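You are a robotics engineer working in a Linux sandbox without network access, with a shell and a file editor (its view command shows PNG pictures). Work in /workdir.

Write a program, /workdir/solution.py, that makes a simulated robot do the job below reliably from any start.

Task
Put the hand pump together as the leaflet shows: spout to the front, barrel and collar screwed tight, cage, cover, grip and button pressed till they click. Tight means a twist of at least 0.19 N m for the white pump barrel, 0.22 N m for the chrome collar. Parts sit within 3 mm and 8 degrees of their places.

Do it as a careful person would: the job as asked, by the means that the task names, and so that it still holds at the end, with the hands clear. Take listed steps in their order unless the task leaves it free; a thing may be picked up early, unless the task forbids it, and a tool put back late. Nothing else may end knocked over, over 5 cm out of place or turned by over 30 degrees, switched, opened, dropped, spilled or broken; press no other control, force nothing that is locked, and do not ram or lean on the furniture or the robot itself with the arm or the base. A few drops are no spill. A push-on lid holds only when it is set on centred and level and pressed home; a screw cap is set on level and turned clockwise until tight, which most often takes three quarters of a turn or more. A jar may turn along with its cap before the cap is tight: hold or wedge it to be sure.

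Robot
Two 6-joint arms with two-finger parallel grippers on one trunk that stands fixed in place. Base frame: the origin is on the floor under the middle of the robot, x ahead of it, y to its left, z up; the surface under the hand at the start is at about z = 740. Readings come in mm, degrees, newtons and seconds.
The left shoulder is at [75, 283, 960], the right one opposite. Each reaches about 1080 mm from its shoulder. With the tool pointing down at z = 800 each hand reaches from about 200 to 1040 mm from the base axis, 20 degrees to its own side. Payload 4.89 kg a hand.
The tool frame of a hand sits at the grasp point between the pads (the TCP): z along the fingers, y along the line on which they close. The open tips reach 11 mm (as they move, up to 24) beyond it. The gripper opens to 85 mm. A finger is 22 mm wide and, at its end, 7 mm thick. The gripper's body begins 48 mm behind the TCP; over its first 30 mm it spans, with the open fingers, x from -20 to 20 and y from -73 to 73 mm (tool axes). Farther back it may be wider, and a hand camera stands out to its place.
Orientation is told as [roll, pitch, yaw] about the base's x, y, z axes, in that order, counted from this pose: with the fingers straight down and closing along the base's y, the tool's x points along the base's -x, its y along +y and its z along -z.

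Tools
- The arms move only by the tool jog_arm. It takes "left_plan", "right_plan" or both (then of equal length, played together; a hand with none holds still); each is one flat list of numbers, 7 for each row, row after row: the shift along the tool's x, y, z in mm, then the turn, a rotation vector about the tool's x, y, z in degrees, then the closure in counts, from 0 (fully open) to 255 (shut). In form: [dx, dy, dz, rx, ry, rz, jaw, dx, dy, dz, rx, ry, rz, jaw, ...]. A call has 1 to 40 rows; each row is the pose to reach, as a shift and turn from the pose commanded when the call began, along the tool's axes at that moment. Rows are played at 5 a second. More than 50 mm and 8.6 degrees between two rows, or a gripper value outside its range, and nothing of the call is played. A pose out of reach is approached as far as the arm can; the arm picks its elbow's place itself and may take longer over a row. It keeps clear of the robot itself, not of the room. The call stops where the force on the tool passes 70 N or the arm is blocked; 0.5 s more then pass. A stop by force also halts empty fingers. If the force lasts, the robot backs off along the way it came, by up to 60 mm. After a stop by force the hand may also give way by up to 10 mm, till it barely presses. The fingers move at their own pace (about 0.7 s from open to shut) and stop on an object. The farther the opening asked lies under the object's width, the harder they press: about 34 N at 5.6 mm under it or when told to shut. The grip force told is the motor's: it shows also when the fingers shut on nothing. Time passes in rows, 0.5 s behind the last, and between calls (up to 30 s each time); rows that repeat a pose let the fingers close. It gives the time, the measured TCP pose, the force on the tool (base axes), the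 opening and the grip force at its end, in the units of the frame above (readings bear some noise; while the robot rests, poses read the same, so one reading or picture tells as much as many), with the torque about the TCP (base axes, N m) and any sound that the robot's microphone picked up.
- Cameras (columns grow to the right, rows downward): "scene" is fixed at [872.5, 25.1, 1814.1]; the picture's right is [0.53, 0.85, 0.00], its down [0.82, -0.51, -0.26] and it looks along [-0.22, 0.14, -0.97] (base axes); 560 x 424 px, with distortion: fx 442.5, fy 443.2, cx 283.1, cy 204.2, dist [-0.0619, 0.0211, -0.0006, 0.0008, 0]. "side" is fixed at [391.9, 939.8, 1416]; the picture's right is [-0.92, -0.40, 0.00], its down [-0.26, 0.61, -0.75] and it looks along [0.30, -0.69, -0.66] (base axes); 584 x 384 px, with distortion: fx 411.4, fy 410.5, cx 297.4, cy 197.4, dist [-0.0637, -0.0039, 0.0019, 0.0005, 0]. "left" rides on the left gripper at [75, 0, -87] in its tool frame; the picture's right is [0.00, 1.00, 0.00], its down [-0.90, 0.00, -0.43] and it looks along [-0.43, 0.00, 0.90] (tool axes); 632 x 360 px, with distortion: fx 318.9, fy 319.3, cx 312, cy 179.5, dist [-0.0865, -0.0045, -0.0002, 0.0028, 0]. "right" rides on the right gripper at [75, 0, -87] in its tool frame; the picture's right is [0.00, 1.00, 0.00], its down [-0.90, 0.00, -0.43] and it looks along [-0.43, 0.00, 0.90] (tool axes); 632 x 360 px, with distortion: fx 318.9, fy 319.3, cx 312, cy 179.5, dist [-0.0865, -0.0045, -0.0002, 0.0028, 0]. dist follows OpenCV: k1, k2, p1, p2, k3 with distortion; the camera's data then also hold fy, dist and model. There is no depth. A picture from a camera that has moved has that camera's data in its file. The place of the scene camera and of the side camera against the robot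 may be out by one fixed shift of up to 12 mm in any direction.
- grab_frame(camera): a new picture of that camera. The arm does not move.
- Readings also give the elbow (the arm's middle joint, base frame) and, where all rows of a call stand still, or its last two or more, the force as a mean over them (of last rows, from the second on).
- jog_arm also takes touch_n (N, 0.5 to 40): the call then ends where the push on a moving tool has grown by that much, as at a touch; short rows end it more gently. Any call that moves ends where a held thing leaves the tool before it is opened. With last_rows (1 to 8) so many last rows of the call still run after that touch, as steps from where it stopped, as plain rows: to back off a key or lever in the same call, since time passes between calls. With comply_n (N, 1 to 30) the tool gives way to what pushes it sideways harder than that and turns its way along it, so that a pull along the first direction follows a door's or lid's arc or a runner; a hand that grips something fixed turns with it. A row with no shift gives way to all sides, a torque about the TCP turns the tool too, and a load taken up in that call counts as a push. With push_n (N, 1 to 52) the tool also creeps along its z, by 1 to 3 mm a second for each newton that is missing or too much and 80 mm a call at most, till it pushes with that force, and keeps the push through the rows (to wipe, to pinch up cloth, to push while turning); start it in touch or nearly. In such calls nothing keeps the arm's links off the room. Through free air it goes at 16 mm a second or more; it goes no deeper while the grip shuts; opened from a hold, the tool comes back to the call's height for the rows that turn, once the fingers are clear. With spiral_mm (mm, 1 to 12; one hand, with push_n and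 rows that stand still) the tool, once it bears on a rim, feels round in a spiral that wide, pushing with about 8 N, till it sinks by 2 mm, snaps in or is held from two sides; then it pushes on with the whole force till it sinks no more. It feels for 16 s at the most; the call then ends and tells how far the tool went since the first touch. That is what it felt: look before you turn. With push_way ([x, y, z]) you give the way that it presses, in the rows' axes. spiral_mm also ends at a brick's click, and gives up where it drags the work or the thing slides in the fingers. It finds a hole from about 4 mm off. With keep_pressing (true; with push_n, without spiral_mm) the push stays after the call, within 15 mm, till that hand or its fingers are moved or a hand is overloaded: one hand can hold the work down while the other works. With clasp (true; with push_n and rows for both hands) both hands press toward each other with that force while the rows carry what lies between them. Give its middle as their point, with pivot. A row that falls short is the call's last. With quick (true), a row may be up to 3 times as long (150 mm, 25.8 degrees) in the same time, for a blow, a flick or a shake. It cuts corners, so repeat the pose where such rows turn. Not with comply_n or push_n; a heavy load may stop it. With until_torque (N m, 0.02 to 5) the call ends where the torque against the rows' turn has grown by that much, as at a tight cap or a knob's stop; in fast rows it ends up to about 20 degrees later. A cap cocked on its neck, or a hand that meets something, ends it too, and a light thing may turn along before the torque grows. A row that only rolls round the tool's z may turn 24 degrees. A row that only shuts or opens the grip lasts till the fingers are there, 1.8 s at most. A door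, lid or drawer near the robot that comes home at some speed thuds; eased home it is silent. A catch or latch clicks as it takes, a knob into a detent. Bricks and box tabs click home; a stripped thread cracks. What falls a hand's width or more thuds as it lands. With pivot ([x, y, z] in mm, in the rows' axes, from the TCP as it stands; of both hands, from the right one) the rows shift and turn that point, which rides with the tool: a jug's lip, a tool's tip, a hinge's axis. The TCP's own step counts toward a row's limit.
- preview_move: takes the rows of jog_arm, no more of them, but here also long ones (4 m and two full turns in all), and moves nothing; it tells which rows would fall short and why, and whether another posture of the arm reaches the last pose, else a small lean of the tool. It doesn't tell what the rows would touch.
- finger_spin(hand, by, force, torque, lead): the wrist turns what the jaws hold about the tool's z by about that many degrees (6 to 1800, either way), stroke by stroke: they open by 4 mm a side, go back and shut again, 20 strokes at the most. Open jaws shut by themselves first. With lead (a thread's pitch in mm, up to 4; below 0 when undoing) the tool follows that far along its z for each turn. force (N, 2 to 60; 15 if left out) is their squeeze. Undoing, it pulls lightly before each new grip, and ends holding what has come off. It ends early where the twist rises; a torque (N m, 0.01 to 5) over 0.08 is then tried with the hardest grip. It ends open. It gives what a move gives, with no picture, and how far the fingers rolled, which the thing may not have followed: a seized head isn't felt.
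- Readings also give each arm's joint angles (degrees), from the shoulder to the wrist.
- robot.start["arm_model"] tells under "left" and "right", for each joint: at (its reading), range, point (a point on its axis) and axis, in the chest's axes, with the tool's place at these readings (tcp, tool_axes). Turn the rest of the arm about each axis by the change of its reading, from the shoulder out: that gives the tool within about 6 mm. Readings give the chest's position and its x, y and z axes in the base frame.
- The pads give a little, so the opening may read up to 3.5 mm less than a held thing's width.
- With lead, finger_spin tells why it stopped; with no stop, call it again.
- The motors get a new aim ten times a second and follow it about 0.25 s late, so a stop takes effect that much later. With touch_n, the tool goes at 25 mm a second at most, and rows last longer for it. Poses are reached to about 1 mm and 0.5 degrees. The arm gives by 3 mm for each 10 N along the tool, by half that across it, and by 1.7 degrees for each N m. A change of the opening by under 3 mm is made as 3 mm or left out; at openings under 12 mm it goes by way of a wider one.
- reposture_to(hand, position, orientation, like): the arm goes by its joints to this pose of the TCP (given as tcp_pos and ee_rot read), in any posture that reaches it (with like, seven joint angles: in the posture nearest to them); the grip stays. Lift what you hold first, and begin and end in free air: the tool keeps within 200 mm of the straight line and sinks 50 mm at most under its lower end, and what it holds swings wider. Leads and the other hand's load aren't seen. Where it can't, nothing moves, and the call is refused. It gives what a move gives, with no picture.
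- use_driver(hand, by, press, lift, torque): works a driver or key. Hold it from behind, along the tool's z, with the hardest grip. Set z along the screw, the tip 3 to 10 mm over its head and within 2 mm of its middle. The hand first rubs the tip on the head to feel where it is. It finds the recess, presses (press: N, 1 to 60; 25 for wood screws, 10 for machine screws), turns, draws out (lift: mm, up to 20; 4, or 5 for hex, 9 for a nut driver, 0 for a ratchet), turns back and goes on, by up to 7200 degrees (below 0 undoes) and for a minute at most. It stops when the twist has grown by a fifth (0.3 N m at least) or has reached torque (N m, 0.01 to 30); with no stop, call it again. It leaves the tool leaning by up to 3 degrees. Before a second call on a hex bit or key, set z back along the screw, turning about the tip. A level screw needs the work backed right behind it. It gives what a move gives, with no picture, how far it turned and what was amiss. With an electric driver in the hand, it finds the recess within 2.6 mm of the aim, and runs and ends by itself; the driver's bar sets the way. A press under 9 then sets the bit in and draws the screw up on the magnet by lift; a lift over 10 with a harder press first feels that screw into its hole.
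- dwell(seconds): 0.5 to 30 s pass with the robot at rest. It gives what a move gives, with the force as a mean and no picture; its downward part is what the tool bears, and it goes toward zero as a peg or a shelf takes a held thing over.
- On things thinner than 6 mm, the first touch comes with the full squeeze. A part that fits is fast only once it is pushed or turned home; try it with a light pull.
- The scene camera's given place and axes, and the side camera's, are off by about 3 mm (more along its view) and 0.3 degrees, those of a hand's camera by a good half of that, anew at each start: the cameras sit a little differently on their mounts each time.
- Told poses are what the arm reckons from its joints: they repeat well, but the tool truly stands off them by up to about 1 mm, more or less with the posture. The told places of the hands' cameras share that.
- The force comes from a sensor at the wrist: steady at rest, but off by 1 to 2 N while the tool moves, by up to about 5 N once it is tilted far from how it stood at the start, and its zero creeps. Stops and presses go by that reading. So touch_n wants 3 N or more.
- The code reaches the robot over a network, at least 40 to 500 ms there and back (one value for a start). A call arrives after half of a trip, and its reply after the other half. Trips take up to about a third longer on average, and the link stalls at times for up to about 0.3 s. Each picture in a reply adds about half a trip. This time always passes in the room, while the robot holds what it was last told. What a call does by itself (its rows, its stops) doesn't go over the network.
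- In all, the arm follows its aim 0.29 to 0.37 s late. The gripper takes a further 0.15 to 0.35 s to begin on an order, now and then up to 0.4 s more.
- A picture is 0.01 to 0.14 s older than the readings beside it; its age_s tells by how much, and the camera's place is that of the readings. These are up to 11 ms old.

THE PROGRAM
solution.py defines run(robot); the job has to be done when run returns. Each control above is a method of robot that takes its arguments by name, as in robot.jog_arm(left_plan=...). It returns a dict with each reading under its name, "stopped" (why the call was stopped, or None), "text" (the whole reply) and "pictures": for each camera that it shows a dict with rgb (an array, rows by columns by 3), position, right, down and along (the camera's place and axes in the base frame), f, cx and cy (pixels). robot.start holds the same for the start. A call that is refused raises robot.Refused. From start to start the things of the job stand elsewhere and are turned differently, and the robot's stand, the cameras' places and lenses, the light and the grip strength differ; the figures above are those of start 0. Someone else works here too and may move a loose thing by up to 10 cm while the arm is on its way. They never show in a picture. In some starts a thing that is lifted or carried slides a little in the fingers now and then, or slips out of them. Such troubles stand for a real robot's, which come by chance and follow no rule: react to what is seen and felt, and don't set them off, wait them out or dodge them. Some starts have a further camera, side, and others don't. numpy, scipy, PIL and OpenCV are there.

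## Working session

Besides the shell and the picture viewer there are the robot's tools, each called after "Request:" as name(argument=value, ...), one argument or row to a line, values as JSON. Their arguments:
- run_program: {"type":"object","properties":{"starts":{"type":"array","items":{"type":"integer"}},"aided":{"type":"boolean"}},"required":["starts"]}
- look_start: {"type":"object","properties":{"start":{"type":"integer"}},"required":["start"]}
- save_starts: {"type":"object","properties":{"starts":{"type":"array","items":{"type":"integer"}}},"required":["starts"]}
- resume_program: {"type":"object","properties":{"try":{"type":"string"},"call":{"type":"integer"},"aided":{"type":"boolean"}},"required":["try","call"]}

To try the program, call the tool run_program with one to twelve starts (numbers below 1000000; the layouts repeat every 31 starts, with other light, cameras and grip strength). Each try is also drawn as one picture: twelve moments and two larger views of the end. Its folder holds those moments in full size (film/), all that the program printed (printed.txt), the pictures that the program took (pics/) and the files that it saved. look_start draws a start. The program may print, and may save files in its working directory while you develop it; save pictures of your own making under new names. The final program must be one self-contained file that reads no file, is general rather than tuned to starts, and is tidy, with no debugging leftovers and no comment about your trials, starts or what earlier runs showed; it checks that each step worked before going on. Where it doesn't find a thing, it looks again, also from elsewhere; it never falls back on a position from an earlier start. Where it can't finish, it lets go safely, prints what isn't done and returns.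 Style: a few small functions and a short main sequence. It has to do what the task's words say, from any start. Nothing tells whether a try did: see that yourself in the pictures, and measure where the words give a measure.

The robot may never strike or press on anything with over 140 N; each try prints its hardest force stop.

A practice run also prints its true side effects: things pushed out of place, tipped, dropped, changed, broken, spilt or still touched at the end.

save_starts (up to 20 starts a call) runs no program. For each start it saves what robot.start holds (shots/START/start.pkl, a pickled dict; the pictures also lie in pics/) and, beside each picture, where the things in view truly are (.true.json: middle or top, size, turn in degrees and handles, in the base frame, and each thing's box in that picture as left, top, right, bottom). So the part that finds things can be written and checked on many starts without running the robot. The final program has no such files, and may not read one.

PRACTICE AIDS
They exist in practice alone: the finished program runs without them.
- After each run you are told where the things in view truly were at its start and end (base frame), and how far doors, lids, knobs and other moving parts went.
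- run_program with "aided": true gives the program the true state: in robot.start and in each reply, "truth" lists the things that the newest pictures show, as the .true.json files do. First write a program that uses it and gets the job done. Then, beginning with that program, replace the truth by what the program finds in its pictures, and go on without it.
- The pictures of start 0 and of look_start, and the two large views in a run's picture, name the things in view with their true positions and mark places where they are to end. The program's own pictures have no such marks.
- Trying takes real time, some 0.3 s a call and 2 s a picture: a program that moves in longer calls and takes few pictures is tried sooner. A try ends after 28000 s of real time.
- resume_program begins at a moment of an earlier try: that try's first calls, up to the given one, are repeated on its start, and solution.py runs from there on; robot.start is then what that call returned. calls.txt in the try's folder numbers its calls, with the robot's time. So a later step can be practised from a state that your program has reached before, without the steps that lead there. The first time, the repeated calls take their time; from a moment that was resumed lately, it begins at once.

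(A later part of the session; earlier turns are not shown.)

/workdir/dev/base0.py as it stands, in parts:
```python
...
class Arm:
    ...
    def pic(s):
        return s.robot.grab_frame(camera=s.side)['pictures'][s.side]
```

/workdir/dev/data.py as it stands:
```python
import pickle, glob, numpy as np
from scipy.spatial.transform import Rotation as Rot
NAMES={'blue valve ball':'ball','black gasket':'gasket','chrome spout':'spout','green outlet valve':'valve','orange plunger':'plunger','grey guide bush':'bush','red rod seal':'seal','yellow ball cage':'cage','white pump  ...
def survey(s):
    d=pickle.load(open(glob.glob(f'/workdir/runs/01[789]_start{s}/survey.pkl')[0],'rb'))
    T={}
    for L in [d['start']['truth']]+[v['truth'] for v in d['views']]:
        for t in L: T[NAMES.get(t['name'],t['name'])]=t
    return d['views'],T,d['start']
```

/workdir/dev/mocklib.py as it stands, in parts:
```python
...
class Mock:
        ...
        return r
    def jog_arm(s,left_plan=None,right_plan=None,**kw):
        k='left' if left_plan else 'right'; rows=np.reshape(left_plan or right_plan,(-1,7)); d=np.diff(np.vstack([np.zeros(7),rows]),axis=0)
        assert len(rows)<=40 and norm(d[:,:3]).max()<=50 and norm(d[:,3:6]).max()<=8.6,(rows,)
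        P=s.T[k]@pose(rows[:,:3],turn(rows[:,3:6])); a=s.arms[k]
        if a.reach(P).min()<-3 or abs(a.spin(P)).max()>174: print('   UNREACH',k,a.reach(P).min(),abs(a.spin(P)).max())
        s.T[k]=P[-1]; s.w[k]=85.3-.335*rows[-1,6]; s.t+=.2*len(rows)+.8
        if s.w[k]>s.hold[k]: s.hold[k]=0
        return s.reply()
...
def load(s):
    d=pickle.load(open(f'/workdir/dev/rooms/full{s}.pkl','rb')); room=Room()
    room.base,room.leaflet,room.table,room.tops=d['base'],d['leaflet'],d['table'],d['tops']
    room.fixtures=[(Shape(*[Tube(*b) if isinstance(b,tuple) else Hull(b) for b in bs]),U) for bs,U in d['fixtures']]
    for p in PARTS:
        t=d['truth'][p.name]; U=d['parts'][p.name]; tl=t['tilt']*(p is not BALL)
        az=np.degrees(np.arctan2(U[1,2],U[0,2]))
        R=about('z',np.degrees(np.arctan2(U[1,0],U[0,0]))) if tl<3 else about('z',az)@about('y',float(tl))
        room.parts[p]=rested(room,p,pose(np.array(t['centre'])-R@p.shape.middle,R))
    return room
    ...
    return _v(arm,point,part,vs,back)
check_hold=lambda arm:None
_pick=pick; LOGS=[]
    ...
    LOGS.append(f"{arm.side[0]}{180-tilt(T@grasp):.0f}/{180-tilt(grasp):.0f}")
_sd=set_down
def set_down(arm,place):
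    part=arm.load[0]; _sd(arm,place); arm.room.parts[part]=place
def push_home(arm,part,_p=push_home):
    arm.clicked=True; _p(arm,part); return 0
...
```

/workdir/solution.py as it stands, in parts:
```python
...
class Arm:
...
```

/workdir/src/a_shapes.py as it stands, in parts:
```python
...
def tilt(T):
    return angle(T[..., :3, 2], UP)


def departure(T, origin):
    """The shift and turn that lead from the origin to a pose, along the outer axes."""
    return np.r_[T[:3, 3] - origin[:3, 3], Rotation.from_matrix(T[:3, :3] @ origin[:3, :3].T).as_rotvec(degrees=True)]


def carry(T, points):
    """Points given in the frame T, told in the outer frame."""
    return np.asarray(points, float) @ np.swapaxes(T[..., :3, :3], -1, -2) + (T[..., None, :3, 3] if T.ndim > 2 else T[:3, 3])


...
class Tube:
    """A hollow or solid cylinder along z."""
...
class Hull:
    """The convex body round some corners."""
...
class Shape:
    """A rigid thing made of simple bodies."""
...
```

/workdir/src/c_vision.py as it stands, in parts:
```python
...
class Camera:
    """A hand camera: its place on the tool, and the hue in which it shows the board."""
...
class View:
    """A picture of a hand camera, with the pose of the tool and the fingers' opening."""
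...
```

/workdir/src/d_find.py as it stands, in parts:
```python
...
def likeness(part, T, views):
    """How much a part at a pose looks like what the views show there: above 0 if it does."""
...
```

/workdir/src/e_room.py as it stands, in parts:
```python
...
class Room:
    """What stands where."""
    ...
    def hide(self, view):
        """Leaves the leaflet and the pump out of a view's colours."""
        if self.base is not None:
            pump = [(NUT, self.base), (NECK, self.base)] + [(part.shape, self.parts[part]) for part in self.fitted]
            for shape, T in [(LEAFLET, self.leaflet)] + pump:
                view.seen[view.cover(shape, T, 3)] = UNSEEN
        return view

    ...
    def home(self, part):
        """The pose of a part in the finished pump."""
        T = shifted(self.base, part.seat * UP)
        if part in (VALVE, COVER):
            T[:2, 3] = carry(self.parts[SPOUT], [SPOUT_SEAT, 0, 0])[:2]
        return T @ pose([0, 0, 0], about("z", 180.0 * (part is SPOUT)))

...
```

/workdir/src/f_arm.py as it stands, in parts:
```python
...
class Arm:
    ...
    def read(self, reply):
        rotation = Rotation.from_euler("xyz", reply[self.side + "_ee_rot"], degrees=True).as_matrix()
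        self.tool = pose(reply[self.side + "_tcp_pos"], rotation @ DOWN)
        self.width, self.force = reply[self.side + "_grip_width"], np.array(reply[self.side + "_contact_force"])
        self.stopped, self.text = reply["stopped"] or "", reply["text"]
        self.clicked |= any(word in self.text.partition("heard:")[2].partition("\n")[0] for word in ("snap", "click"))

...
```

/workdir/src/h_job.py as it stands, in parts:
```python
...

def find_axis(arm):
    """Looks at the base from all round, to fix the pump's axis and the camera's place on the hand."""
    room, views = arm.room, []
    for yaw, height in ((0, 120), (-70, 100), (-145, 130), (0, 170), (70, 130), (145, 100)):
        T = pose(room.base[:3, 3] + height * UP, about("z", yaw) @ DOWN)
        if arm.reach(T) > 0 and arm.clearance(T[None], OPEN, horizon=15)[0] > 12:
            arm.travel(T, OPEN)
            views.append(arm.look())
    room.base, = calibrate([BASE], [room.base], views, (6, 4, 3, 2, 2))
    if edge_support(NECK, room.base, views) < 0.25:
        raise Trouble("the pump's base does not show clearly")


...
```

View /workdir/start0/pics/000_scene.png

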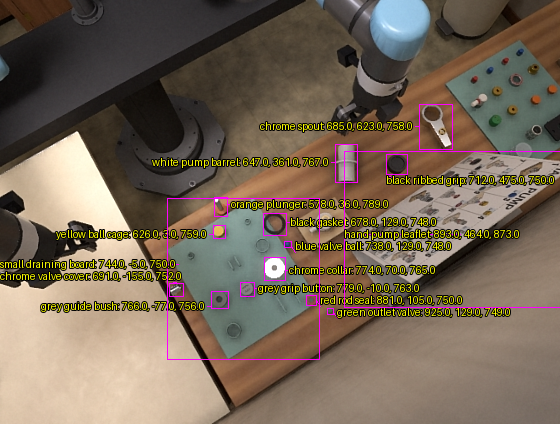

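```bash
cd /workdir && head -c 1500 runs/019_start0/calls.txt; echo; tail -c 1500 runs/016_start0/printed.txt; ls runs/016_start0/pics | head; ls runs/019_start0/pics; cat dev/survey_test.py; python3 -c "
import sys; sys.path[:0]=['dev']
from data import *
V,T,st=survey(0)
print(T['valve'],T['spout'],T['cover'])
print(st.keys()); print(V[0].keys())"
```

```text
1 1.8 s jog_arm
2 2.1 s grab_frame
3 4.0 s jog_arm
4 4.3 s grab_frame
5 6.2 s jog_arm
6 6.5 s grab_frame
7 8.4 s jog_arm
8 8.7 s grab_frame
9 12.1 s jog_arm
10 14.2 s jog_arm
11 14.6 s grab_frame
12 16.4 s jog_arm
13 16.8 s grab_frame
14 19.5 s jog_arm
15 19.8 s grab_frame
16 21.7 s jog_arm
17 22.0 s grab_frame
18 24.7 s jog_arm
19 25.0 s grab_frame
20 27.7 s jog_arm
21 28.1 s grab_frame

.4] T [0.11, 0.03, 0.03] w 24.3 0.0 []
    705.2 [925.3, 129.0, 774.7] [0.3, -0.2, 0.0] F [0.8, -0.8, 0.9] T [0.11, 0.05, 0.02] w 12.7 22.8 []
    713.1 [689.7, 231.4, 914.9] [0.1, 0.1, 0.0] F [-0.4, -1.0, 0.4] T [0.13, -0.04, 0.03] w 12.7 23.1 []
    715.4 [690.0, 231.5, 908.2] [0.1, 0.1, 0.0] F [-0.3, -1.3, 0.8] T [0.17, 0.01, 0.03] w 12.7 23.0 ["stopped in row 5 (left hand): the force on the tool changed by as much as was asked; the commanded pose now lies on the row's line, as far along as the tool got"]
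    tip 883.9086963097897 expected 877
  truth green outlet valve [689.0, 232.0, 882.0] yaw 129.0 tilt 1
    717.3 [689.2, 231.9, 908.3] [0.1, 0.1, 0.0] F [0.1, -1.2, 0.3] T [0.17, 0.01, 0.02] w 22.7 0.1 []
  truth green outlet valve [688.0, 231.0, 876.0] yaw 125.0 tilt 0
cover
[  0. -40.  90.]
    725.3 [688.0, -146.9, 852.5] [6.9, -30.2, 63.7] F [-1.0, -1.6, 0.6] T [0.14, -0.11, 0.01] w 37.5 0.1 ['left hand out of reach, approached as far as the arm can: row 10 (row 10: joint 3 at its end (1 is at the shoulder); short by 8.0 mm and 3.0 degrees)']
    728.1 [685.8, -147.0, 845.9] [6.4, -30.7, 64.9] F [-1.0, -2.4, 0.5] T [0.24, -0.1, 0.03] w 37.5 0.2 ['left hand out of reach, approached as far as the arm can: row 2 (row 2: joint 3 at its end (1 is at the shoulder); short by 6.0 mm and 2.0 degrees)']
    729.6 [685.8, -147.0, 845.9] [6.4, -30.7, 64.9] F [-0.7, -2.3, 0.7] T [0.22, -0.06, 0.06] w 15.7 0.1 []
  truth chrome valve cover [691.0, -155.0, 752.0] yaw -5.0 tilt 89
411_left.json
411_left.png
414_scene.json
414_scene.png
416_scene.json
416_scene.png
418_scene.json
418_scene.png
428_left.json
428_left.png
000_left.json
000_left.png
000_right.json
000_right.png
000_scene.json
000_scene.png
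000_side.json
000_side.png
002_right.json
002_right.png
004_right.json
004_right.png
007_right.json
007_right.png
009_right.json
009_right.png
013_left.json
013_left.png
015_left.json
015_left.png
018_left.json
018_left.png
020_left.json
020_left.png
023_left.json
023_left.png
025_left.json
025_left.png
def run(robot):
    out = []
    L, Rr = Arm(robot, 'left'), Arm(robot, 'right')
    def shot(A, cam, pitch, yaw=0):
        R = rot_of([0, pitch, yaw])
        r = A.go(np.array(cam) - R @ [75, 0, -87.], R)
        if 'reach' in r['text']: print(cam, [l for l in r['text'].split('\n') if 'reach' in l])
        g = robot.grab_frame(camera=A.side); c = g['pictures'][A.side]
        c.update(side=A.side, p=A.p, R=A.R, w=r[A.side + '_grip_width'], truth=g.get('truth')); out.append(c)
    for cam, pitch in (((690, -100, 1080), 25.5), ((690, -260, 1080), 25.5), ((760, -260, 1060), 0), ((760, -100, 1060), 0)): shot(Rr, cam, pitch)
    Rr.go([550, -400, 1050], rot_of([0, 0, 0]))
    for cam, pitch in (((690, 560, 1080), 25.5), ((690, 400, 1080), 25.5), ((690, 240, 1080), 25.5), ((690, 80, 1080), 25.5), ((725, 80, 1127), 0), ((725, 240, 1127), 0)): shot(L, cam, pitch)
    pickle.dump(dict(views=out, start=robot.start), open('survey.pkl', 'wb'))
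{'name': 'green outlet valve', 'centre': [925.0, 129.0, 749.0], 'size': [13.0, 13.0, 18.0], 'yaw': 128.0, 'tilt': 0, 'foot_top_z': [740.0, 758.0]} {'name': 'chrome spout', 'centre': [685.0, 623.0, 758.0], 'size': [56.0, 125.0, 36.0], 'yaw': 79.0, 'tilt': 0, 'foot_top_z': [740.0, 776.0]} {'name': 'chrome valve cover', 'centre': [691.0, -155.0, 752.0], 'size': [24.0, 24.0, 23.0], 'yaw': -5.0, 'tilt': 89, 'foot_top_z': [737.0, 767.0]}
dict_keys(['stopped', 'text', 't', 'left_tcp_pos', 'left_ee_rot', 'left_contact_force', 'left_ft_torque', 'left_grip_width', 'left_grasp_force', 'left_joint angles', 'left_elbow', 'right_tcp_pos', 'right_ee_rot', 'right_contact_force', 'right_ft_torque', 'right_grip_width', 'right_grasp_force', 'right_joint angles', 'right_elbow', 'chest position', 'chest axes', 'truth', 'pictures', 'arm_model'])
dict_keys(['position', 'right', 'down', 'along', 'f', 'cx', 'cy', 'fy', 'dist', 'model', 'age_s', 'rgb', 'side', 'p', 'R', 'w', 'truth'])
```

```bash
cd /workdir && cat > dev/debug.py <<'EOF'
import pickle, time, traceback, base64, zlib
np.set_printoptions(precision=1, suppress=True, linewidth=200)
_NAMES = {'blue valve ball':'ball','black gasket':'gasket','chrome spout':'spout','green outlet valve':'valve','orange plunger':'plunger','grey guide bush':'bush','red rod seal':'seal','yellow ball cage':'cage','white pump barrel':'barrel','chrome valve cover':'cover','chrome collar':'collar','black ribbed grip':'grip','grey grip button':'button'}
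_S = dict(n=0, t=0.0, truth={}, views=[], snaps={}, last='')
_log = open('log.txt', 'w')
def _say(*a):
    print(f"[{_S['n']} {_S['t']:.0f}s]", *a, file=_log, flush=True)
class _Spy:
    def __init__(s, robot):
        s.robot, s.start, s.Refused = robot, robot.start, robot.Refused
        s.note(robot.start)
    def note(s, r):
        _S['t'] = r.get('t', _S['t'])
        for t in r.get('truth') or []:
            _S['truth'][_NAMES.get(t['name'], t['name'])] = t
    def __getattr__(s, name):
        def call(**kw):
            _S['n'] += 1; _S['last'] = name
            try: r = getattr(s.robot, name)(**kw)
            except s.Refused as e:
                _say('REFUSED', name, e, kw); raise
            s.note(r)
            if name != 'grab_frame':
                side = kw.get('hand') or ('left' if 'left_plan' in kw else 'right')
                opts = {k: v for k, v in kw.items() if 'plan' not in k and k != 'hand'}
                extra = [l for l in r['text'].split('\n') if any(w in l for w in ('heard', 'reach', 'spiral', 'sank', 'felt', 'rolled'))]
                _say('     .', name[:3], side[0], len(kw.get(side + '_plan', [])) // 7, opts or '', np.array(r[side + '_tcp_pos']), np.array(r[side + '_ee_rot']), 'F', np.array(r[side + '_contact_force']), 'w', r[side + '_grip_width'], r[side + '_grasp_force'], (r['stopped'] or '')[:110], *extra)
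            return r
        return call
def _err(part, T):
    t = _S['truth'].get(part.name)
    c = carry(T, part.shape.middle)
    return f"{part.name} at {c} tilt {tilt(T):.1f}" + (f" err {c - t['centre']} true tilt {t['tilt']}" if t else '')
def _state(arms):
    room = arms[0].room
    return dict(base=room.base, leaflet=room.leaflet, table=room.table, tops=room.tops,
                fixtures=[([b.corners if isinstance(b, Hull) else (b.inner, b.outer, b.low, b.high) for b in sh.bodies], U) for sh, U in room.fixtures],
                parts={p.name: U for p, U in room.parts.items()}, fitted=[p.name for p in room.fitted],
                arms=[dict(mount=a.camera.mount, tint=a.camera.tint, aim=a.aim, opening=a.opening, load=a.load and (a.load[0].name, a.load[1])) for a in arms])
def _restore(arms, d):
    room = arms[0].room; P = {p.name: p for p in PARTS}
    room.base, room.leaflet, room.table, room.tops = d['base'], d['leaflet'], d['table'], d['tops']
    room.fixtures = [(Shape(*[Tube(*b) if isinstance(b, tuple) else Hull(b) for b in bs]), U) for bs, U in d['fixtures']]
    room.parts = {P[k]: U for k, U in d['parts'].items()}; room.fitted = [P[k] for k in d['fitted']]
    for a, e in zip(arms, d['arms']):
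        a.camera.mount, a.camera.tint, a.aim, a.opening = e['mount'], e['tint'], e['aim'], e['opening']
        a.load = e['load'] and (P[e['load'][0]], e['load'][1])
def _wrap(name, before=None, after=None):
    if name not in globals(): return
    f = globals()[name]
    def g(*a, **k):
        if before: before(*a, **k)
        try: r = f(*a, **k)
        except Trouble as e:
            if not hasattr(e, 'told'):
                e.told = True; _say('!! TROUBLE', e, [x.name for x in traceback.extract_tb(e.__traceback__) if x.name != 'g'])
            raise
        if after: after(r, *a, **k)
        return r
    globals()[name] = g
def _look(self, _f=Arm.look):
    v = _f(self)
    _S['views'].append(dict(n=_S['n'], side=self.side, tool=self.tool, width=self.width, mount=self.camera.mount, tint=self.camera.tint, truth=dict(_S['truth']),
                            parts={p.name: U for p, U in self.room.parts.items()}, load=self.load and (self.load[0].name, self.load[1]), by=[x.name for x in traceback.extract_stack() if x.name != 'g'][-2]))
    return v
Arm.look = _look
def _snap(arms, part):
    _S['snaps'][_S['n']] = _state(arms); _say('==== INSTALL', part.name, 'last', _S['last']); _dump()
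def _dump():
    pickle.dump(dict(views=_S['views'], snaps=_S['snaps']), open('rec.pkl', 'wb'))
_wrap('install', _snap)
_wrap('survey', None, lambda r, arms, *a: _say('survey', *['\n      ' + _err(p, T) for p, T in arms[0].room.parts.items()]))
_wrap('find_axis', None, lambda r, arm: _say('axis', arm.room.base[:3, 3].round(2).tolist(), 'yaw %.2f' % departure(arm.room.base, np.eye(4))[5], 'mount', departure(arm.camera.mount, CAMERA).round(2).tolist()))
_wrap('locate', None, lambda r, arms, part, *a: _say('located', _err(part, arms[0].room.parts[part])))
_wrap('settle', None, lambda T, part, T0, views: _say('  settle', _err(part, T), 'like %.2f' % likeness(part, T, views)))
_wrap('pick', lambda arm, part, grasp, *a: _say('pick', arm.side, part.name, 'lean %.0f tool tilt %.0f' % (180 - tilt(grasp), 180 - tilt(arm.room.parts[part] @ grasp)), grasp[:3, 3]))
_wrap('check_hold', lambda arm, *a: _S.update(held=arm.load[1]), lambda r, arm, *a: _say('  hold', _err(arm.load[0], arm.tool @ arm.load[1]), 'changed', departure(arm.load[1], _S['held'])))
_wrap('set_down', lambda arm, place: _say('set_down', arm.side, place[:3, 3], 'tilt %.0f' % tilt(place)))
_wrap('seat', lambda arm, part: _say('seat', part.name), lambda r, arm, part: _say('seated', part.name, arm.load and departure(arm.tool @ arm.load[1], arm.room.home(part))[:3]))
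_wrap('tighten', lambda arm, part: _say('tighten', part.name))
_wrap('push_home', None, lambda r, arm, part: _say('PUSHED', part.name, r, 'clicked', arm.clicked))
_wrap('recover', lambda arm: _say('recover', arm.side))
RESUME = None
ONLY = None
_run = run
def run(robot):
    robot = _Spy(robot)
    try:
        if RESUME:
            n, d = pickle.loads(zlib.decompress(base64.b64decode(RESUME))); _S['n'] = n
            globals()['survey'] = (lambda f: lambda arms, *a: f(arms, *a) if arms[0].room.base is not None else _restore(arms, d))(survey)
            globals()['find_axis'] = lambda arm: None
            globals()['install'] = (lambda f: lambda arms, part: None if part in arms[0].room.fitted else f(arms, part))(install)
        if ONLY:
            def stop(arms, part, f=install):
                if PARTS.index(part) > [p.name for p in PARTS].index(ONLY): raise SystemExit
                f(arms, part)
            globals()['install'] = stop
        _run(robot)
    except SystemExit:
        pass
    except BaseException:
        _say(traceback.format_exc()); raise
    finally:
        _say('END cpu', round(time.process_time())); _dump()
EOF
cat > dev/build.py <<'EOF'
import sys,glob,pickle,base64,zlib
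s=''.join(open(f).read() for f in sorted(glob.glob('/workdir/src/*.py')))
for extra in sys.argv[1:]:
    if '@' in extra:   # try@call : resume state
        t,n=extra.split('@'); d=pickle.load(open(f'/workdir/runs/{t}/rec.pkl','rb'))['snaps'][int(n)]
        s+='\nRESUME=%r\n'%base64.b64encode(zlib.compress(pickle.dumps((int(n),d)))).decode()
    else: s+='\n\n'+(open(f'/workdir/dev/{extra}.py').read() if '=' not in extra else extra+'\n')
open('/workdir/solution.py','w').write(s); compile(s,'solution.py','exec'); print(len(s.split('\n')),'lines')
EOF
python3 dev/build.py debug
```

```text
1463 lines
```

Request:
run_program(
  starts=[0,1],
  aided=true,
)

```text
start 0: the program crashed; ended at 81 s after 38 calls; force stops 0; side effects: none; picture: runs/020_start0/film.png
truly, at the start (base frame, mm): blue valve ball middle [738.0, 129.0, 748.0], turned 131.0 degrees; black gasket middle [678.0, 129.0, 748.0], turned -75.0 degrees; chrome spout middle [685.0, 623.0, 758.0], turned 79.0 degrees; green outlet valve middle [925.0, 129.0, 749.0], turned 128.0 degrees; orange plunger middle [578.0, 36.0, 789.0], turned -95.0 degrees; grey guide bush middle [766.0, -77.0, 756.0], turned -173.0 degrees; red rod seal middle [881.0, 105.0, 750.0], turned 71.0 degrees; yellow ball cage middle [626.0, 3.0, 759.0], turned 95.0 degrees; white pump barrel middle [647.0, 361.0, 767.0], turned -32.0 degrees; chrome valve cover middle [691.0, -155.0, 752.0], turned -5.0 degrees; chrome collar middle [774.0, 70.0, 765.0], turned -90.0 degrees; black ribbed grip middle [712.0, 475.0, 750.0], turned 137.0 degrees; grey grip button middle [779.0, -10.0, 763.0], turned -90.0 degrees; hand pump leaflet middle [893.0, 464.0, 873.0], turned -89.0 degrees; small draining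 board middle [744.0, -5.0, 750.0], turned -90.0 degrees
truly, at the end (base frame, mm): blue valve ball middle [738.0, 129.0, 748.0], turned 131.0 degrees; black gasket middle [678.0, 129.0, 748.0], turned -75.0 degrees; chrome spout middle [685.0, 623.0, 758.0], turned 79.0 degrees; green outlet valve middle [925.0, 129.0, 749.0], turned 128.0 degrees; orange plunger middle [578.0, 36.0, 789.0], turned -95.0 degrees; grey guide bush middle [766.0, -77.0, 756.0], turned -173.0 degrees; red rod seal middle [881.0, 105.0, 750.0], turned 71.0 degrees; yellow ball cage middle [626.0, 3.0, 759.0], turned 95.0 degrees; white pump barrel middle [647.0, 361.0, 767.0], turned -32.0 degrees; chrome valve cover middle [691.0, -155.0, 752.0], turned -5.0 degrees; chrome collar middle [774.0, 70.0, 765.0], turned -90.0 degrees; black ribbed grip middle [712.0, 475.0, 750.0], turned 137.0 degrees; grey grip button middle [779.0, -10.0, 763.0], turned -90.0 degrees; small draining board middle [744.0, -5.0, 750.0], turned -90.0 degrees; hand pump leaflet middle [893.0, 464.0, 873.0], turned -89.0 degrees
Traceback (most recent call last):
  File "solution.py", line 1456, in run
    _run(robot)
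    ~~~~^^^^^^^
  File "solution.py", line 1350, in run
    persist(arms, install, arms, part)
    ~~~~~~~^^^^^^^^^^^^^^^^^^^^^^^^^^^
  File "solution.py", line 1333, in persist
    return step(*what)
  File "solution.py", line 1410, in g
    try: r = f(*a, **k)
             ~^^^^^^^^^
  File "solution.py", line 1299, in install
    fetch(arms, part)
    ~~~~~^^^^^^^^^^^^
  File "solution.py", line 1221, in fetch
    views = [] if part in room.parts and room.parts[part][2, 3] > TABLE + 45 and tilt(room.parts[part]) < 3 else locate(arms, part)
                                                                                                                 ~~~~~~^^^^^^^^^^^^
  File "solution.py", line 1410, in g
    try: r = f(*a, **k)
             ~^^^^^^^^^
  File "solution.py", line 1146, in locate
    room.parts[part] = settle(part, found[part], views)
                       ~~~~~~^^^^^^^^^^^^^^^^^^^^^^^^^^
  File "solution.py", line 1410, in g
    try: r = f(*a, **k)
             ~^^^^^^^^^
  File "solution.py", line 721, in settle
    T = nudge(T, np.r_[0, 0, 0, np.degrees(np.cross(T[:3, 2], UP)), 0], carry(T, part.shape.middle))
  File "solution.py", line 422, in nudge
    R = turn(step[3:])
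  File "solution.py", line 33, in turn
    return Rotation.from_rotvec(degrees.reshape(-1, 3), degrees=True).as_matrix().reshape(degrees.shape + (3,))
                                ~~~~~~~~~~~~~~~^^^^^^^
ValueError: cannot reshape array of size 4 into shape (3)

start 1: the program crashed; ended at 73 s after 38 calls; force stops 0; side effects: none; picture: runs/020_start1/film.png
truly, at the start (base frame, mm): blue valve ball middle [1018.0, -51.0, 748.0], turned 27.0 degrees; black gasket middle [941.0, 131.0, 742.0], turned 91.0 degrees; chrome spout middle [748.0, 523.0, 758.0], turned -47.0 degrees; green outlet valve middle [627.0, 122.0, 749.0], turned 43.0 degrees; orange plunger middle [973.0, -161.0, 797.0], turned 11.0 degrees; grey guide bush middle [706.0, 40.0, 756.0], turned -61.0 degrees; red rod seal middle [833.0, -195.0, 747.0], turned 96.0 degrees; yellow ball cage middle [754.0, -63.0, 759.0], turned -87.0 degrees; white pump barrel middle [686.0, 200.0, 785.0], turned -91.0 degrees; chrome valve cover middle [808.0, -113.0, 759.0], turned 91.0 degrees; chrome collar middle [884.0, 19.0, 765.0], turned -87.0 degrees; black ribbed grip middle [705.0, 325.0, 750.0], turned -136.0 degrees; grey grip button middle [894.0, -61.0, 763.0], turned -87.0 degrees
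truly, at the end (base frame, mm): blue valve ball middle [1018.0, -51.0, 748.0], turned 27.0 degrees; black gasket middle [941.0, 131.0, 742.0], turned 91.0 degrees; chrome spout middle [748.0, 523.0, 758.0], turned -47.0 degrees; green outlet valve middle [627.0, 122.0, 749.0], turned 43.0 degrees; orange plunger middle [973.0, -161.0, 797.0], turned 11.0 degrees; grey guide bush middle [706.0, 40.0, 756.0], turned -61.0 degrees; red rod seal middle [833.0, -195.0, 747.0], turned 96.0 degrees; yellow ball cage middle [754.0, -63.0, 759.0], turned -87.0 degrees; white pump barrel middle [686.0, 200.0, 785.0], turned -91.0 degrees; chrome valve cover middle [808.0, -113.0, 759.0], turned 91.0 degrees; chrome collar middle [884.0, 19.0, 765.0], turned -87.0 degrees; black ribbed grip middle [705.0, 325.0, 750.0], turned -136.0 degrees; grey grip button middle [894.0, -61.0, 763.0], turned -87.0 degrees; small draining board middle [858.0, -58.0, 750.0], turned -87.0 degrees; stove leaflet middle [833.0, 40.0, 493.0], turned -90.0 degrees; hand pump leaflet middle [949.0, 411.0, 873.0], turned -90.0 degrees
Traceback (most recent call last):
  File "solution.py", line 1456, in run
    _run(robot)
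    ~~~~^^^^^^^
  File "solution.py", line 1350, in run
    persist(arms, install, arms, part)
    ~~~~~~~^^^^^^^^^^^^^^^^^^^^^^^^^^^
  File "solution.py", line 1333, in persist
    return step(*what)
  File "solution.py", line 1410, in g
    try: r = f(*a, **k)
             ~^^^^^^^^^
  File "solution.py", line 1299, in install
    fetch(arms, part)
    ~~~~~^^^^^^^^^^^^
  File "solution.py", line 1221, in fetch
    views = [] if part in room.parts and room.parts[part][2, 3] > TABLE + 45 and tilt(room.parts[part]) < 3 else locate(arms, part)
                                                                                                                 ~~~~~~^^^^^^^^^^^^
  File "solution.py", line 1410, in g
    try: r = f(*a, **k)
             ~^^^^^^^^^
  File "solution.py", line 1146, in locate
    room.parts[part] = settle(part, found[part], views)
                       ~~~~~~^^^^^^^^^^^^^^^^^^^^^^^^^^
  File "solution.py", line 1410, in g
    try: r = f(*a, **k)
             ~^^^^^^^^^
  File "solution.py", line 721, in settle
    T = nudge(T, np.r_[0, 0, 0, np.degrees(np.cross(T[:3, 2], UP)), 0], carry(T, part.shape.middle))
  File "solution.py", line 422, in nudge
    R = turn(step[3:])
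  File "solution.py", line 33, in turn
    return Rotation.from_rotvec(degrees.reshape(-1, 3), degrees=True).as_matrix().reshape(degrees.shape + (3,))
                                ~~~~~~~~~~~~~~~^^^^^^^
ValueError: cannot reshape array of size 4 into shape (3)
```

```bash
cd /workdir && sed -i 's/np.r_\[0, 0, 0, np.degrees(np.cross(T\[:3, 2\], UP)), 0\]/np.r_[0, 0, 0, np.degrees(np.cross(T[:3, 2], UP))]/' src/d_find.py && cut -c1-220 runs/020_start0/log.txt | head -70; ls runs/020_start0/pics | tail -8; cat runs/020_start0/pics/038_left.json
```

```text
[1 2s]      . jog l 8  [ 520.1  540.2 1059.8] [ 0.1  0.1 -0.1] F [ 0.1 -0.7 -0.2] w 85.3 0.0 
[2 5s]      . jog r 7  [719.8 -99.8 968.8] [ 0.1 25.4  0.2] F [-0.1  0.5 -0.5] w 85.3 0.1 
[4 8s]      . jog r 6  [ 719.8 -259.9  969.4] [ 0.1 25.3  0.2] F [ 0.1  0.4 -0.8] w 85.3 0.1 
[6 10s]      . jog r 6  [ 834.7 -260.5  973. ] [0. 0. 0.] F [-0.4 -0.1  0. ] w 85.3 0.0 
[8 13s]      . jog r 6  [835.1 -99.8 973. ] [0.  0.  0.1] F [ 0.2 -0.3 -0.1] w 85.3 0.0 
[10 17s]      . jog r 14  [ 519.1 -539.3 1060.5] [-0.2  0.2  0. ] F [0.3 0.1 0.2] w 85.3 0.1 
[11 20s]      . jog l 7  [720.4 559.5 969. ] [-0.1 25.5  0. ] F [ 2.1  0.  -0.4] w 85.3 0.1 
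[13 22s]      . jog l 6  [720.1 399.6 969.2] [-0.1 25.4  0. ] F [ 2.2 -0.1 -0.2] w 85.3 0.1 
[15 25s]      . jog l 6  [720.1 240.  969.3] [-0.1 25.4  0. ] F [ 1.7 -0.1  0.1] w 85.3 0.1 
[17 28s]      . jog l 6  [719.4  80.1 969.3] [-0.1 25.4  0. ] F [ 1.5  0.2 -0.5] w 85.3 0.0 
[19 30s]      . jog l 6  [ 799.7   80.2 1040. ] [-0.1 -0.1  0. ] F [ 0.2 -0.1  0.2] w 85.3 0.0 
[21 33s]      . jog l 6  [ 799.9  240.2 1040.7] [-0.1 -0.1  0. ] F [ 0.  -0.3 -0.6] w 85.3 0.0 
[22 33s] survey 
      barrel at [647.8 360.  766.4] tilt 98.9 err [ 0.8 -1.  -0.6] true tilt 99 
      grip at [713.  473.7 750.3] tilt 1.6 err [ 1.  -1.3  0.3] true tilt 0 
      spout at [685.8 623.  756.3] tilt 4.8 err [ 0.8 -0.  -1.7] true tilt 0 
      gasket at [678.2 127.3 747.1] tilt 12.1 err [ 0.2 -1.7 -0.9] true tilt 13 
      cage at [626.    1.6 757.9] tilt 1.0 err [-0.  -1.4 -1.1] true tilt 0 
      seal at [881.2 103.8 750.2] tilt 8.0 err [ 0.2 -1.2  0.2] true tilt 0 
      collar at [774.   68.9 764.7] tilt 0.8 err [ 0.  -1.1 -0.3] true tilt 0 
      plunger at [577.9  34.8 789.1] tilt 0.0 err [-0.1 -1.2  0.1] true tilt 0 
      bush at [766.5 -78.1 755.8] tilt 1.8 err [ 0.5 -1.1 -0.2] true tilt 0 
      button at [779.7 -11.3 761.9] tilt 2.6 err [ 0.7 -1.3 -1.1] true tilt 0 
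      valve at [925.  128.1 748.9] tilt 7.0 err [-0.  -0.9 -0.1] true tilt 0 
      ball at [738.1 127.  747.9] tilt 0.0 err [ 0.1 -2.  -0.1] true tilt 169 
      cover at [ 691.4 -158.   752.1] tilt 7.7 err [ 0.4 -3.   0.1] true tilt 89
[23 51s]      . jog l 8  [744.6 229.2 860.1] [-0.1 -0.1  0. ] F [ 0.   0.  -0.6] w 85.3 0.1 
[25 55s]      . jog l 11  [744.9 229.4 840. ] [ -0.1   0.  -69.9] F [ 0.1 -0.5  0.1] w 85.3 0.1 
[27 59s]      . jog l 12  [744.4 229.2 870. ] [  -0.2    0.1 -145.2] F [-0.1 -0.3 -0.3] w 85.3 0.1 
[29 64s]      . jog l 21  [744.4 229.2 910. ] [ 0.1 -0.1 -0.1] F [0.3 0.  0.1] w 85.3 0.2 
[31 68s]      . jog l 11  [744.6 229.1 870.3] [ 0.2 -0.1 70.2] F [-0.1 -0.6 -0.1] w 85.3 0.1 
[33 72s]      . jog l 12  [744.8 229.2 840.1] [  0.2  -0.1 144.9] F [ 0.1 -0.7  0.2] w 85.3 0.0 
[34 72s] axis [744.15, 229.24, 740.0] yaw -0.06 mount [-0.35, -0.56, -1.59, 0.02, 0.3, 0.01]
[34 72s] ==== INSTALL ball last grab_frame
[35 76s]      . jog l 10  [738.3 126.8 818.1] [  0.    0.  134.9] F [ 0.1 -0.7 -0.1] w 85.3 0.1 
[37 80s]      . jog l 14  [738.2 126.5 818.3] [ 0.   0.  45.1] F [ 0.  -0.6 -0.5] w 85.3 0.0 
[38 80s] Traceback (most recent call last):
  File "solution.py", line 1456, in run
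    _run(robot)
    ~~~~^^^^^^^
  File "solution.py", line 1350, in run
    persist(arms, install, arms, part)
    ~~~~~~~^^^^^^^^^^^^^^^^^^^^^^^^^^^
  File "solution.py", line 1333, in persist
    return step(*what)
  File "solution.py", line 1410, in g
    try: r = f(*a, **k)
             ~^^^^^^^^^
  File "solution.py", line 1299, in install
    fetch(arms, part)
    ~~~~~^^^^^^^^^^^^
  File "solution.py", line 1221, in fetch
    views = [] if part in room.parts and room.parts[part][2, 3] > TABLE + 45 and tilt(room.parts[part]) < 3 else locate(arms, part)
                                                                                                                 ~~~~~~^^^^^^^^^^^^
  File "solution.py", line 1410, in g
    try: r = f(*a, **k)
             ~^^^^^^^^^
  File "solution.py", line 1146, in locate
    room.parts[part] = settle(part, found[part], views)
                       ~~~~~~^^^^^^^^^^^^^^^^^^^^^^^^^^
  File "solution.py", line 1410, in g
    try: r = f(*a, **k)
             ~^^^^^^^^^
  File "solution.py", line 721, in settle
    T = nudge(T, np.r_[0, 0, 0, np.degrees(np.cross(T[:3, 2], UP)), 0], carry(T, part.shape.middle))
  File "solution.py", line 422, in nudge
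    R = turn(step[3:])
  File "solution.py", line 33, in turn
    return Rotation.from_rotvec(degrees.reshape(-1, 3), degrees=True).as_matrix().reshape(degrees.shape + (3,))
                                ~~~~~~~~~~~~~~~^^^^^^^
041_left.json
041_left.png
044_left.json
044_left.png
046_left.json
046_left.png
049_left.json
049_left.pngcat: runs/020_start0/pics/038_left.json: No such file or directory
```

```bash
cd /workdir && tail -3 runs/020_start0/calls.txt; python3 - <<'EOF'
import re
s=open('dev/debug.py').read()
s=s.replace("""            s.note(r)
            if name != 'grab_frame':""","""            s.note(r)
            if name == 'grab_frame':
                _S['pic'] = dict(r['pictures'][kw['camera']]); _S['pic']['rgb'] = cv2.imencode('.png', _S['pic']['rgb'])[1]
            else:""")
s=s.replace("_S['views'].append(dict(n=_S['n'],","_S['views'].append(dict(n=_S['n'], pic=_S['pic'],")
open('dev/debug.py','w').write(s)
EOF
cat >> dev/lib.py <<'EOF'
PART={p.name:p for p in PARTS}
def recorded(run):
    """views (dict by call number) and room of a logged run"""
    d=pickle.load(open(f'/workdir/runs/{run}/rec.pkl','rb')); room=Room(); cams={'left':Camera(),'right':Camera()}; views={}
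    if d['snaps']:
        s=d['snaps'][min(d['snaps'])]
        room.base,room.leaflet,room.table,room.tops=s['base'],s['leaflet'],s['table'],s['tops']
        room.fixtures=[(Shape(*[Tube(*b) if isinstance(b,tuple) else Hull(b) for b in bs]),U) for bs,U in s['fixtures']]
        room.parts={PART[k]:U for k,U in s['parts'].items()}
        for c,e in zip(cams.values(),s['arms']): c.mount,c.tint=e['mount'],e['tint']
    class Lazy(dict):
        def __missing__(self,n):
            e=info[n]; pic=dict(e['pic']); pic['rgb']=cv2.imdecode(pic['rgb'],1)
            v=View(pic,cams[e['side']],e['tool'],e['width']); v.rgb=pic['rgb']; v.info=e
            at(n); self[n]=room.hide(v); return v
    info={e['n']:e for e in d['views']}
    def at(n):
        room.parts={PART[k]:U for k,U in info[n]['parts'].items()}
        ks=[k for k in d['snaps'] if k<n]; room.fitted=[PART[k] for k in d['snaps'][max(ks)]['fitted']] if ks else []
    return Lazy(),info,room,at
EOF
python3 dev/build.py debug
```

```text
36 76.2 s grab_frame
37 80.3 s jog_arm
38 80.6 s grab_frame
1465 lines
```

Request:
run_program(
  starts=[0],
  aided=true,
)

```text
start 0: the program ran to its end; ended at 1016 s after 448 calls; force stops 0; side effects: hp gasket on the floor; picture: runs/021_start0/film.png
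truly, at the start (base frame, mm): blue valve ball middle [738.0, 129.0, 748.0], turned 131.0 degrees; black gasket middle [678.0, 129.0, 748.0], turned -75.0 degrees; chrome spout middle [685.0, 623.0, 758.0], turned 79.0 degrees; green outlet valve middle [925.0, 129.0, 749.0], turned 128.0 degrees; orange plunger middle [578.0, 36.0, 789.0], turned -95.0 degrees; grey guide bush middle [766.0, -77.0, 756.0], turned -173.0 degrees; red rod seal middle [881.0, 105.0, 750.0], turned 71.0 degrees; yellow ball cage middle [626.0, 3.0, 759.0], turned 95.0 degrees; white pump barrel middle [647.0, 361.0, 767.0], turned -32.0 degrees; chrome valve cover middle [691.0, -155.0, 752.0], turned -5.0 degrees; chrome collar middle [774.0, 70.0, 765.0], turned -90.0 degrees; black ribbed grip middle [712.0, 475.0, 750.0], turned 137.0 degrees; grey grip button middle [779.0, -10.0, 763.0], turned -90.0 degrees; hand pump leaflet middle [893.0, 464.0, 873.0], turned -89.0 degrees; small draining board middle [744.0, -5.0, 750.0], turned -90.0 degrees
truly, at the end (base frame, mm): blue valve ball middle [744.0, 230.0, 809.0], turned -139.0 degrees; black gasket middle [640.0, 471.0, 2.0], turned -134.0 degrees; chrome spout middle [685.0, 623.0, 758.0], turned 79.0 degrees; green outlet valve middle [925.0, 129.0, 749.0], turned 128.0 degrees; orange plunger middle [578.0, 36.0, 789.0], turned -95.0 degrees; grey guide bush middle [768.0, -77.0, 756.0], turned -173.0 degrees; red rod seal middle [885.0, 104.0, 750.0], turned 70.0 degrees; yellow ball cage middle [744.0, 230.0, 811.0], turned 110.0 degrees; white pump barrel middle [744.0, 230.0, 835.0], turned 163.0 degrees; chrome valve cover middle [691.0, -155.0, 752.0], turned -5.0 degrees; chrome collar middle [778.0, 70.0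, 765.0], turned -91.0 degrees; black ribbed grip middle [712.0, 475.0, 750.0], turned 137.0 degrees; grey grip button middle [782.0, -10.0, 763.0], turned -91.0 degrees; white hose elbow middle [689.0, 749.0, 769.0], turned -90.0 degrees; red outlet valve middle [629.0, 795.0, 758.0], turned -90.0 degrees; green pressure sensor middle [754.0, 760.0, 762.0], turned -90.0 degrees
the gasket is nowhere to be seen
the gasket is nowhere to be seen
the gasket is nowhere to be seen
the gasket is nowhere to be seen
the gasket is nowhere to be seen
Stopped: the gasket is nowhere to be seen. Not done: gasket, spout, plunger, bush, seal, collar, valve, cover, grip, button
```

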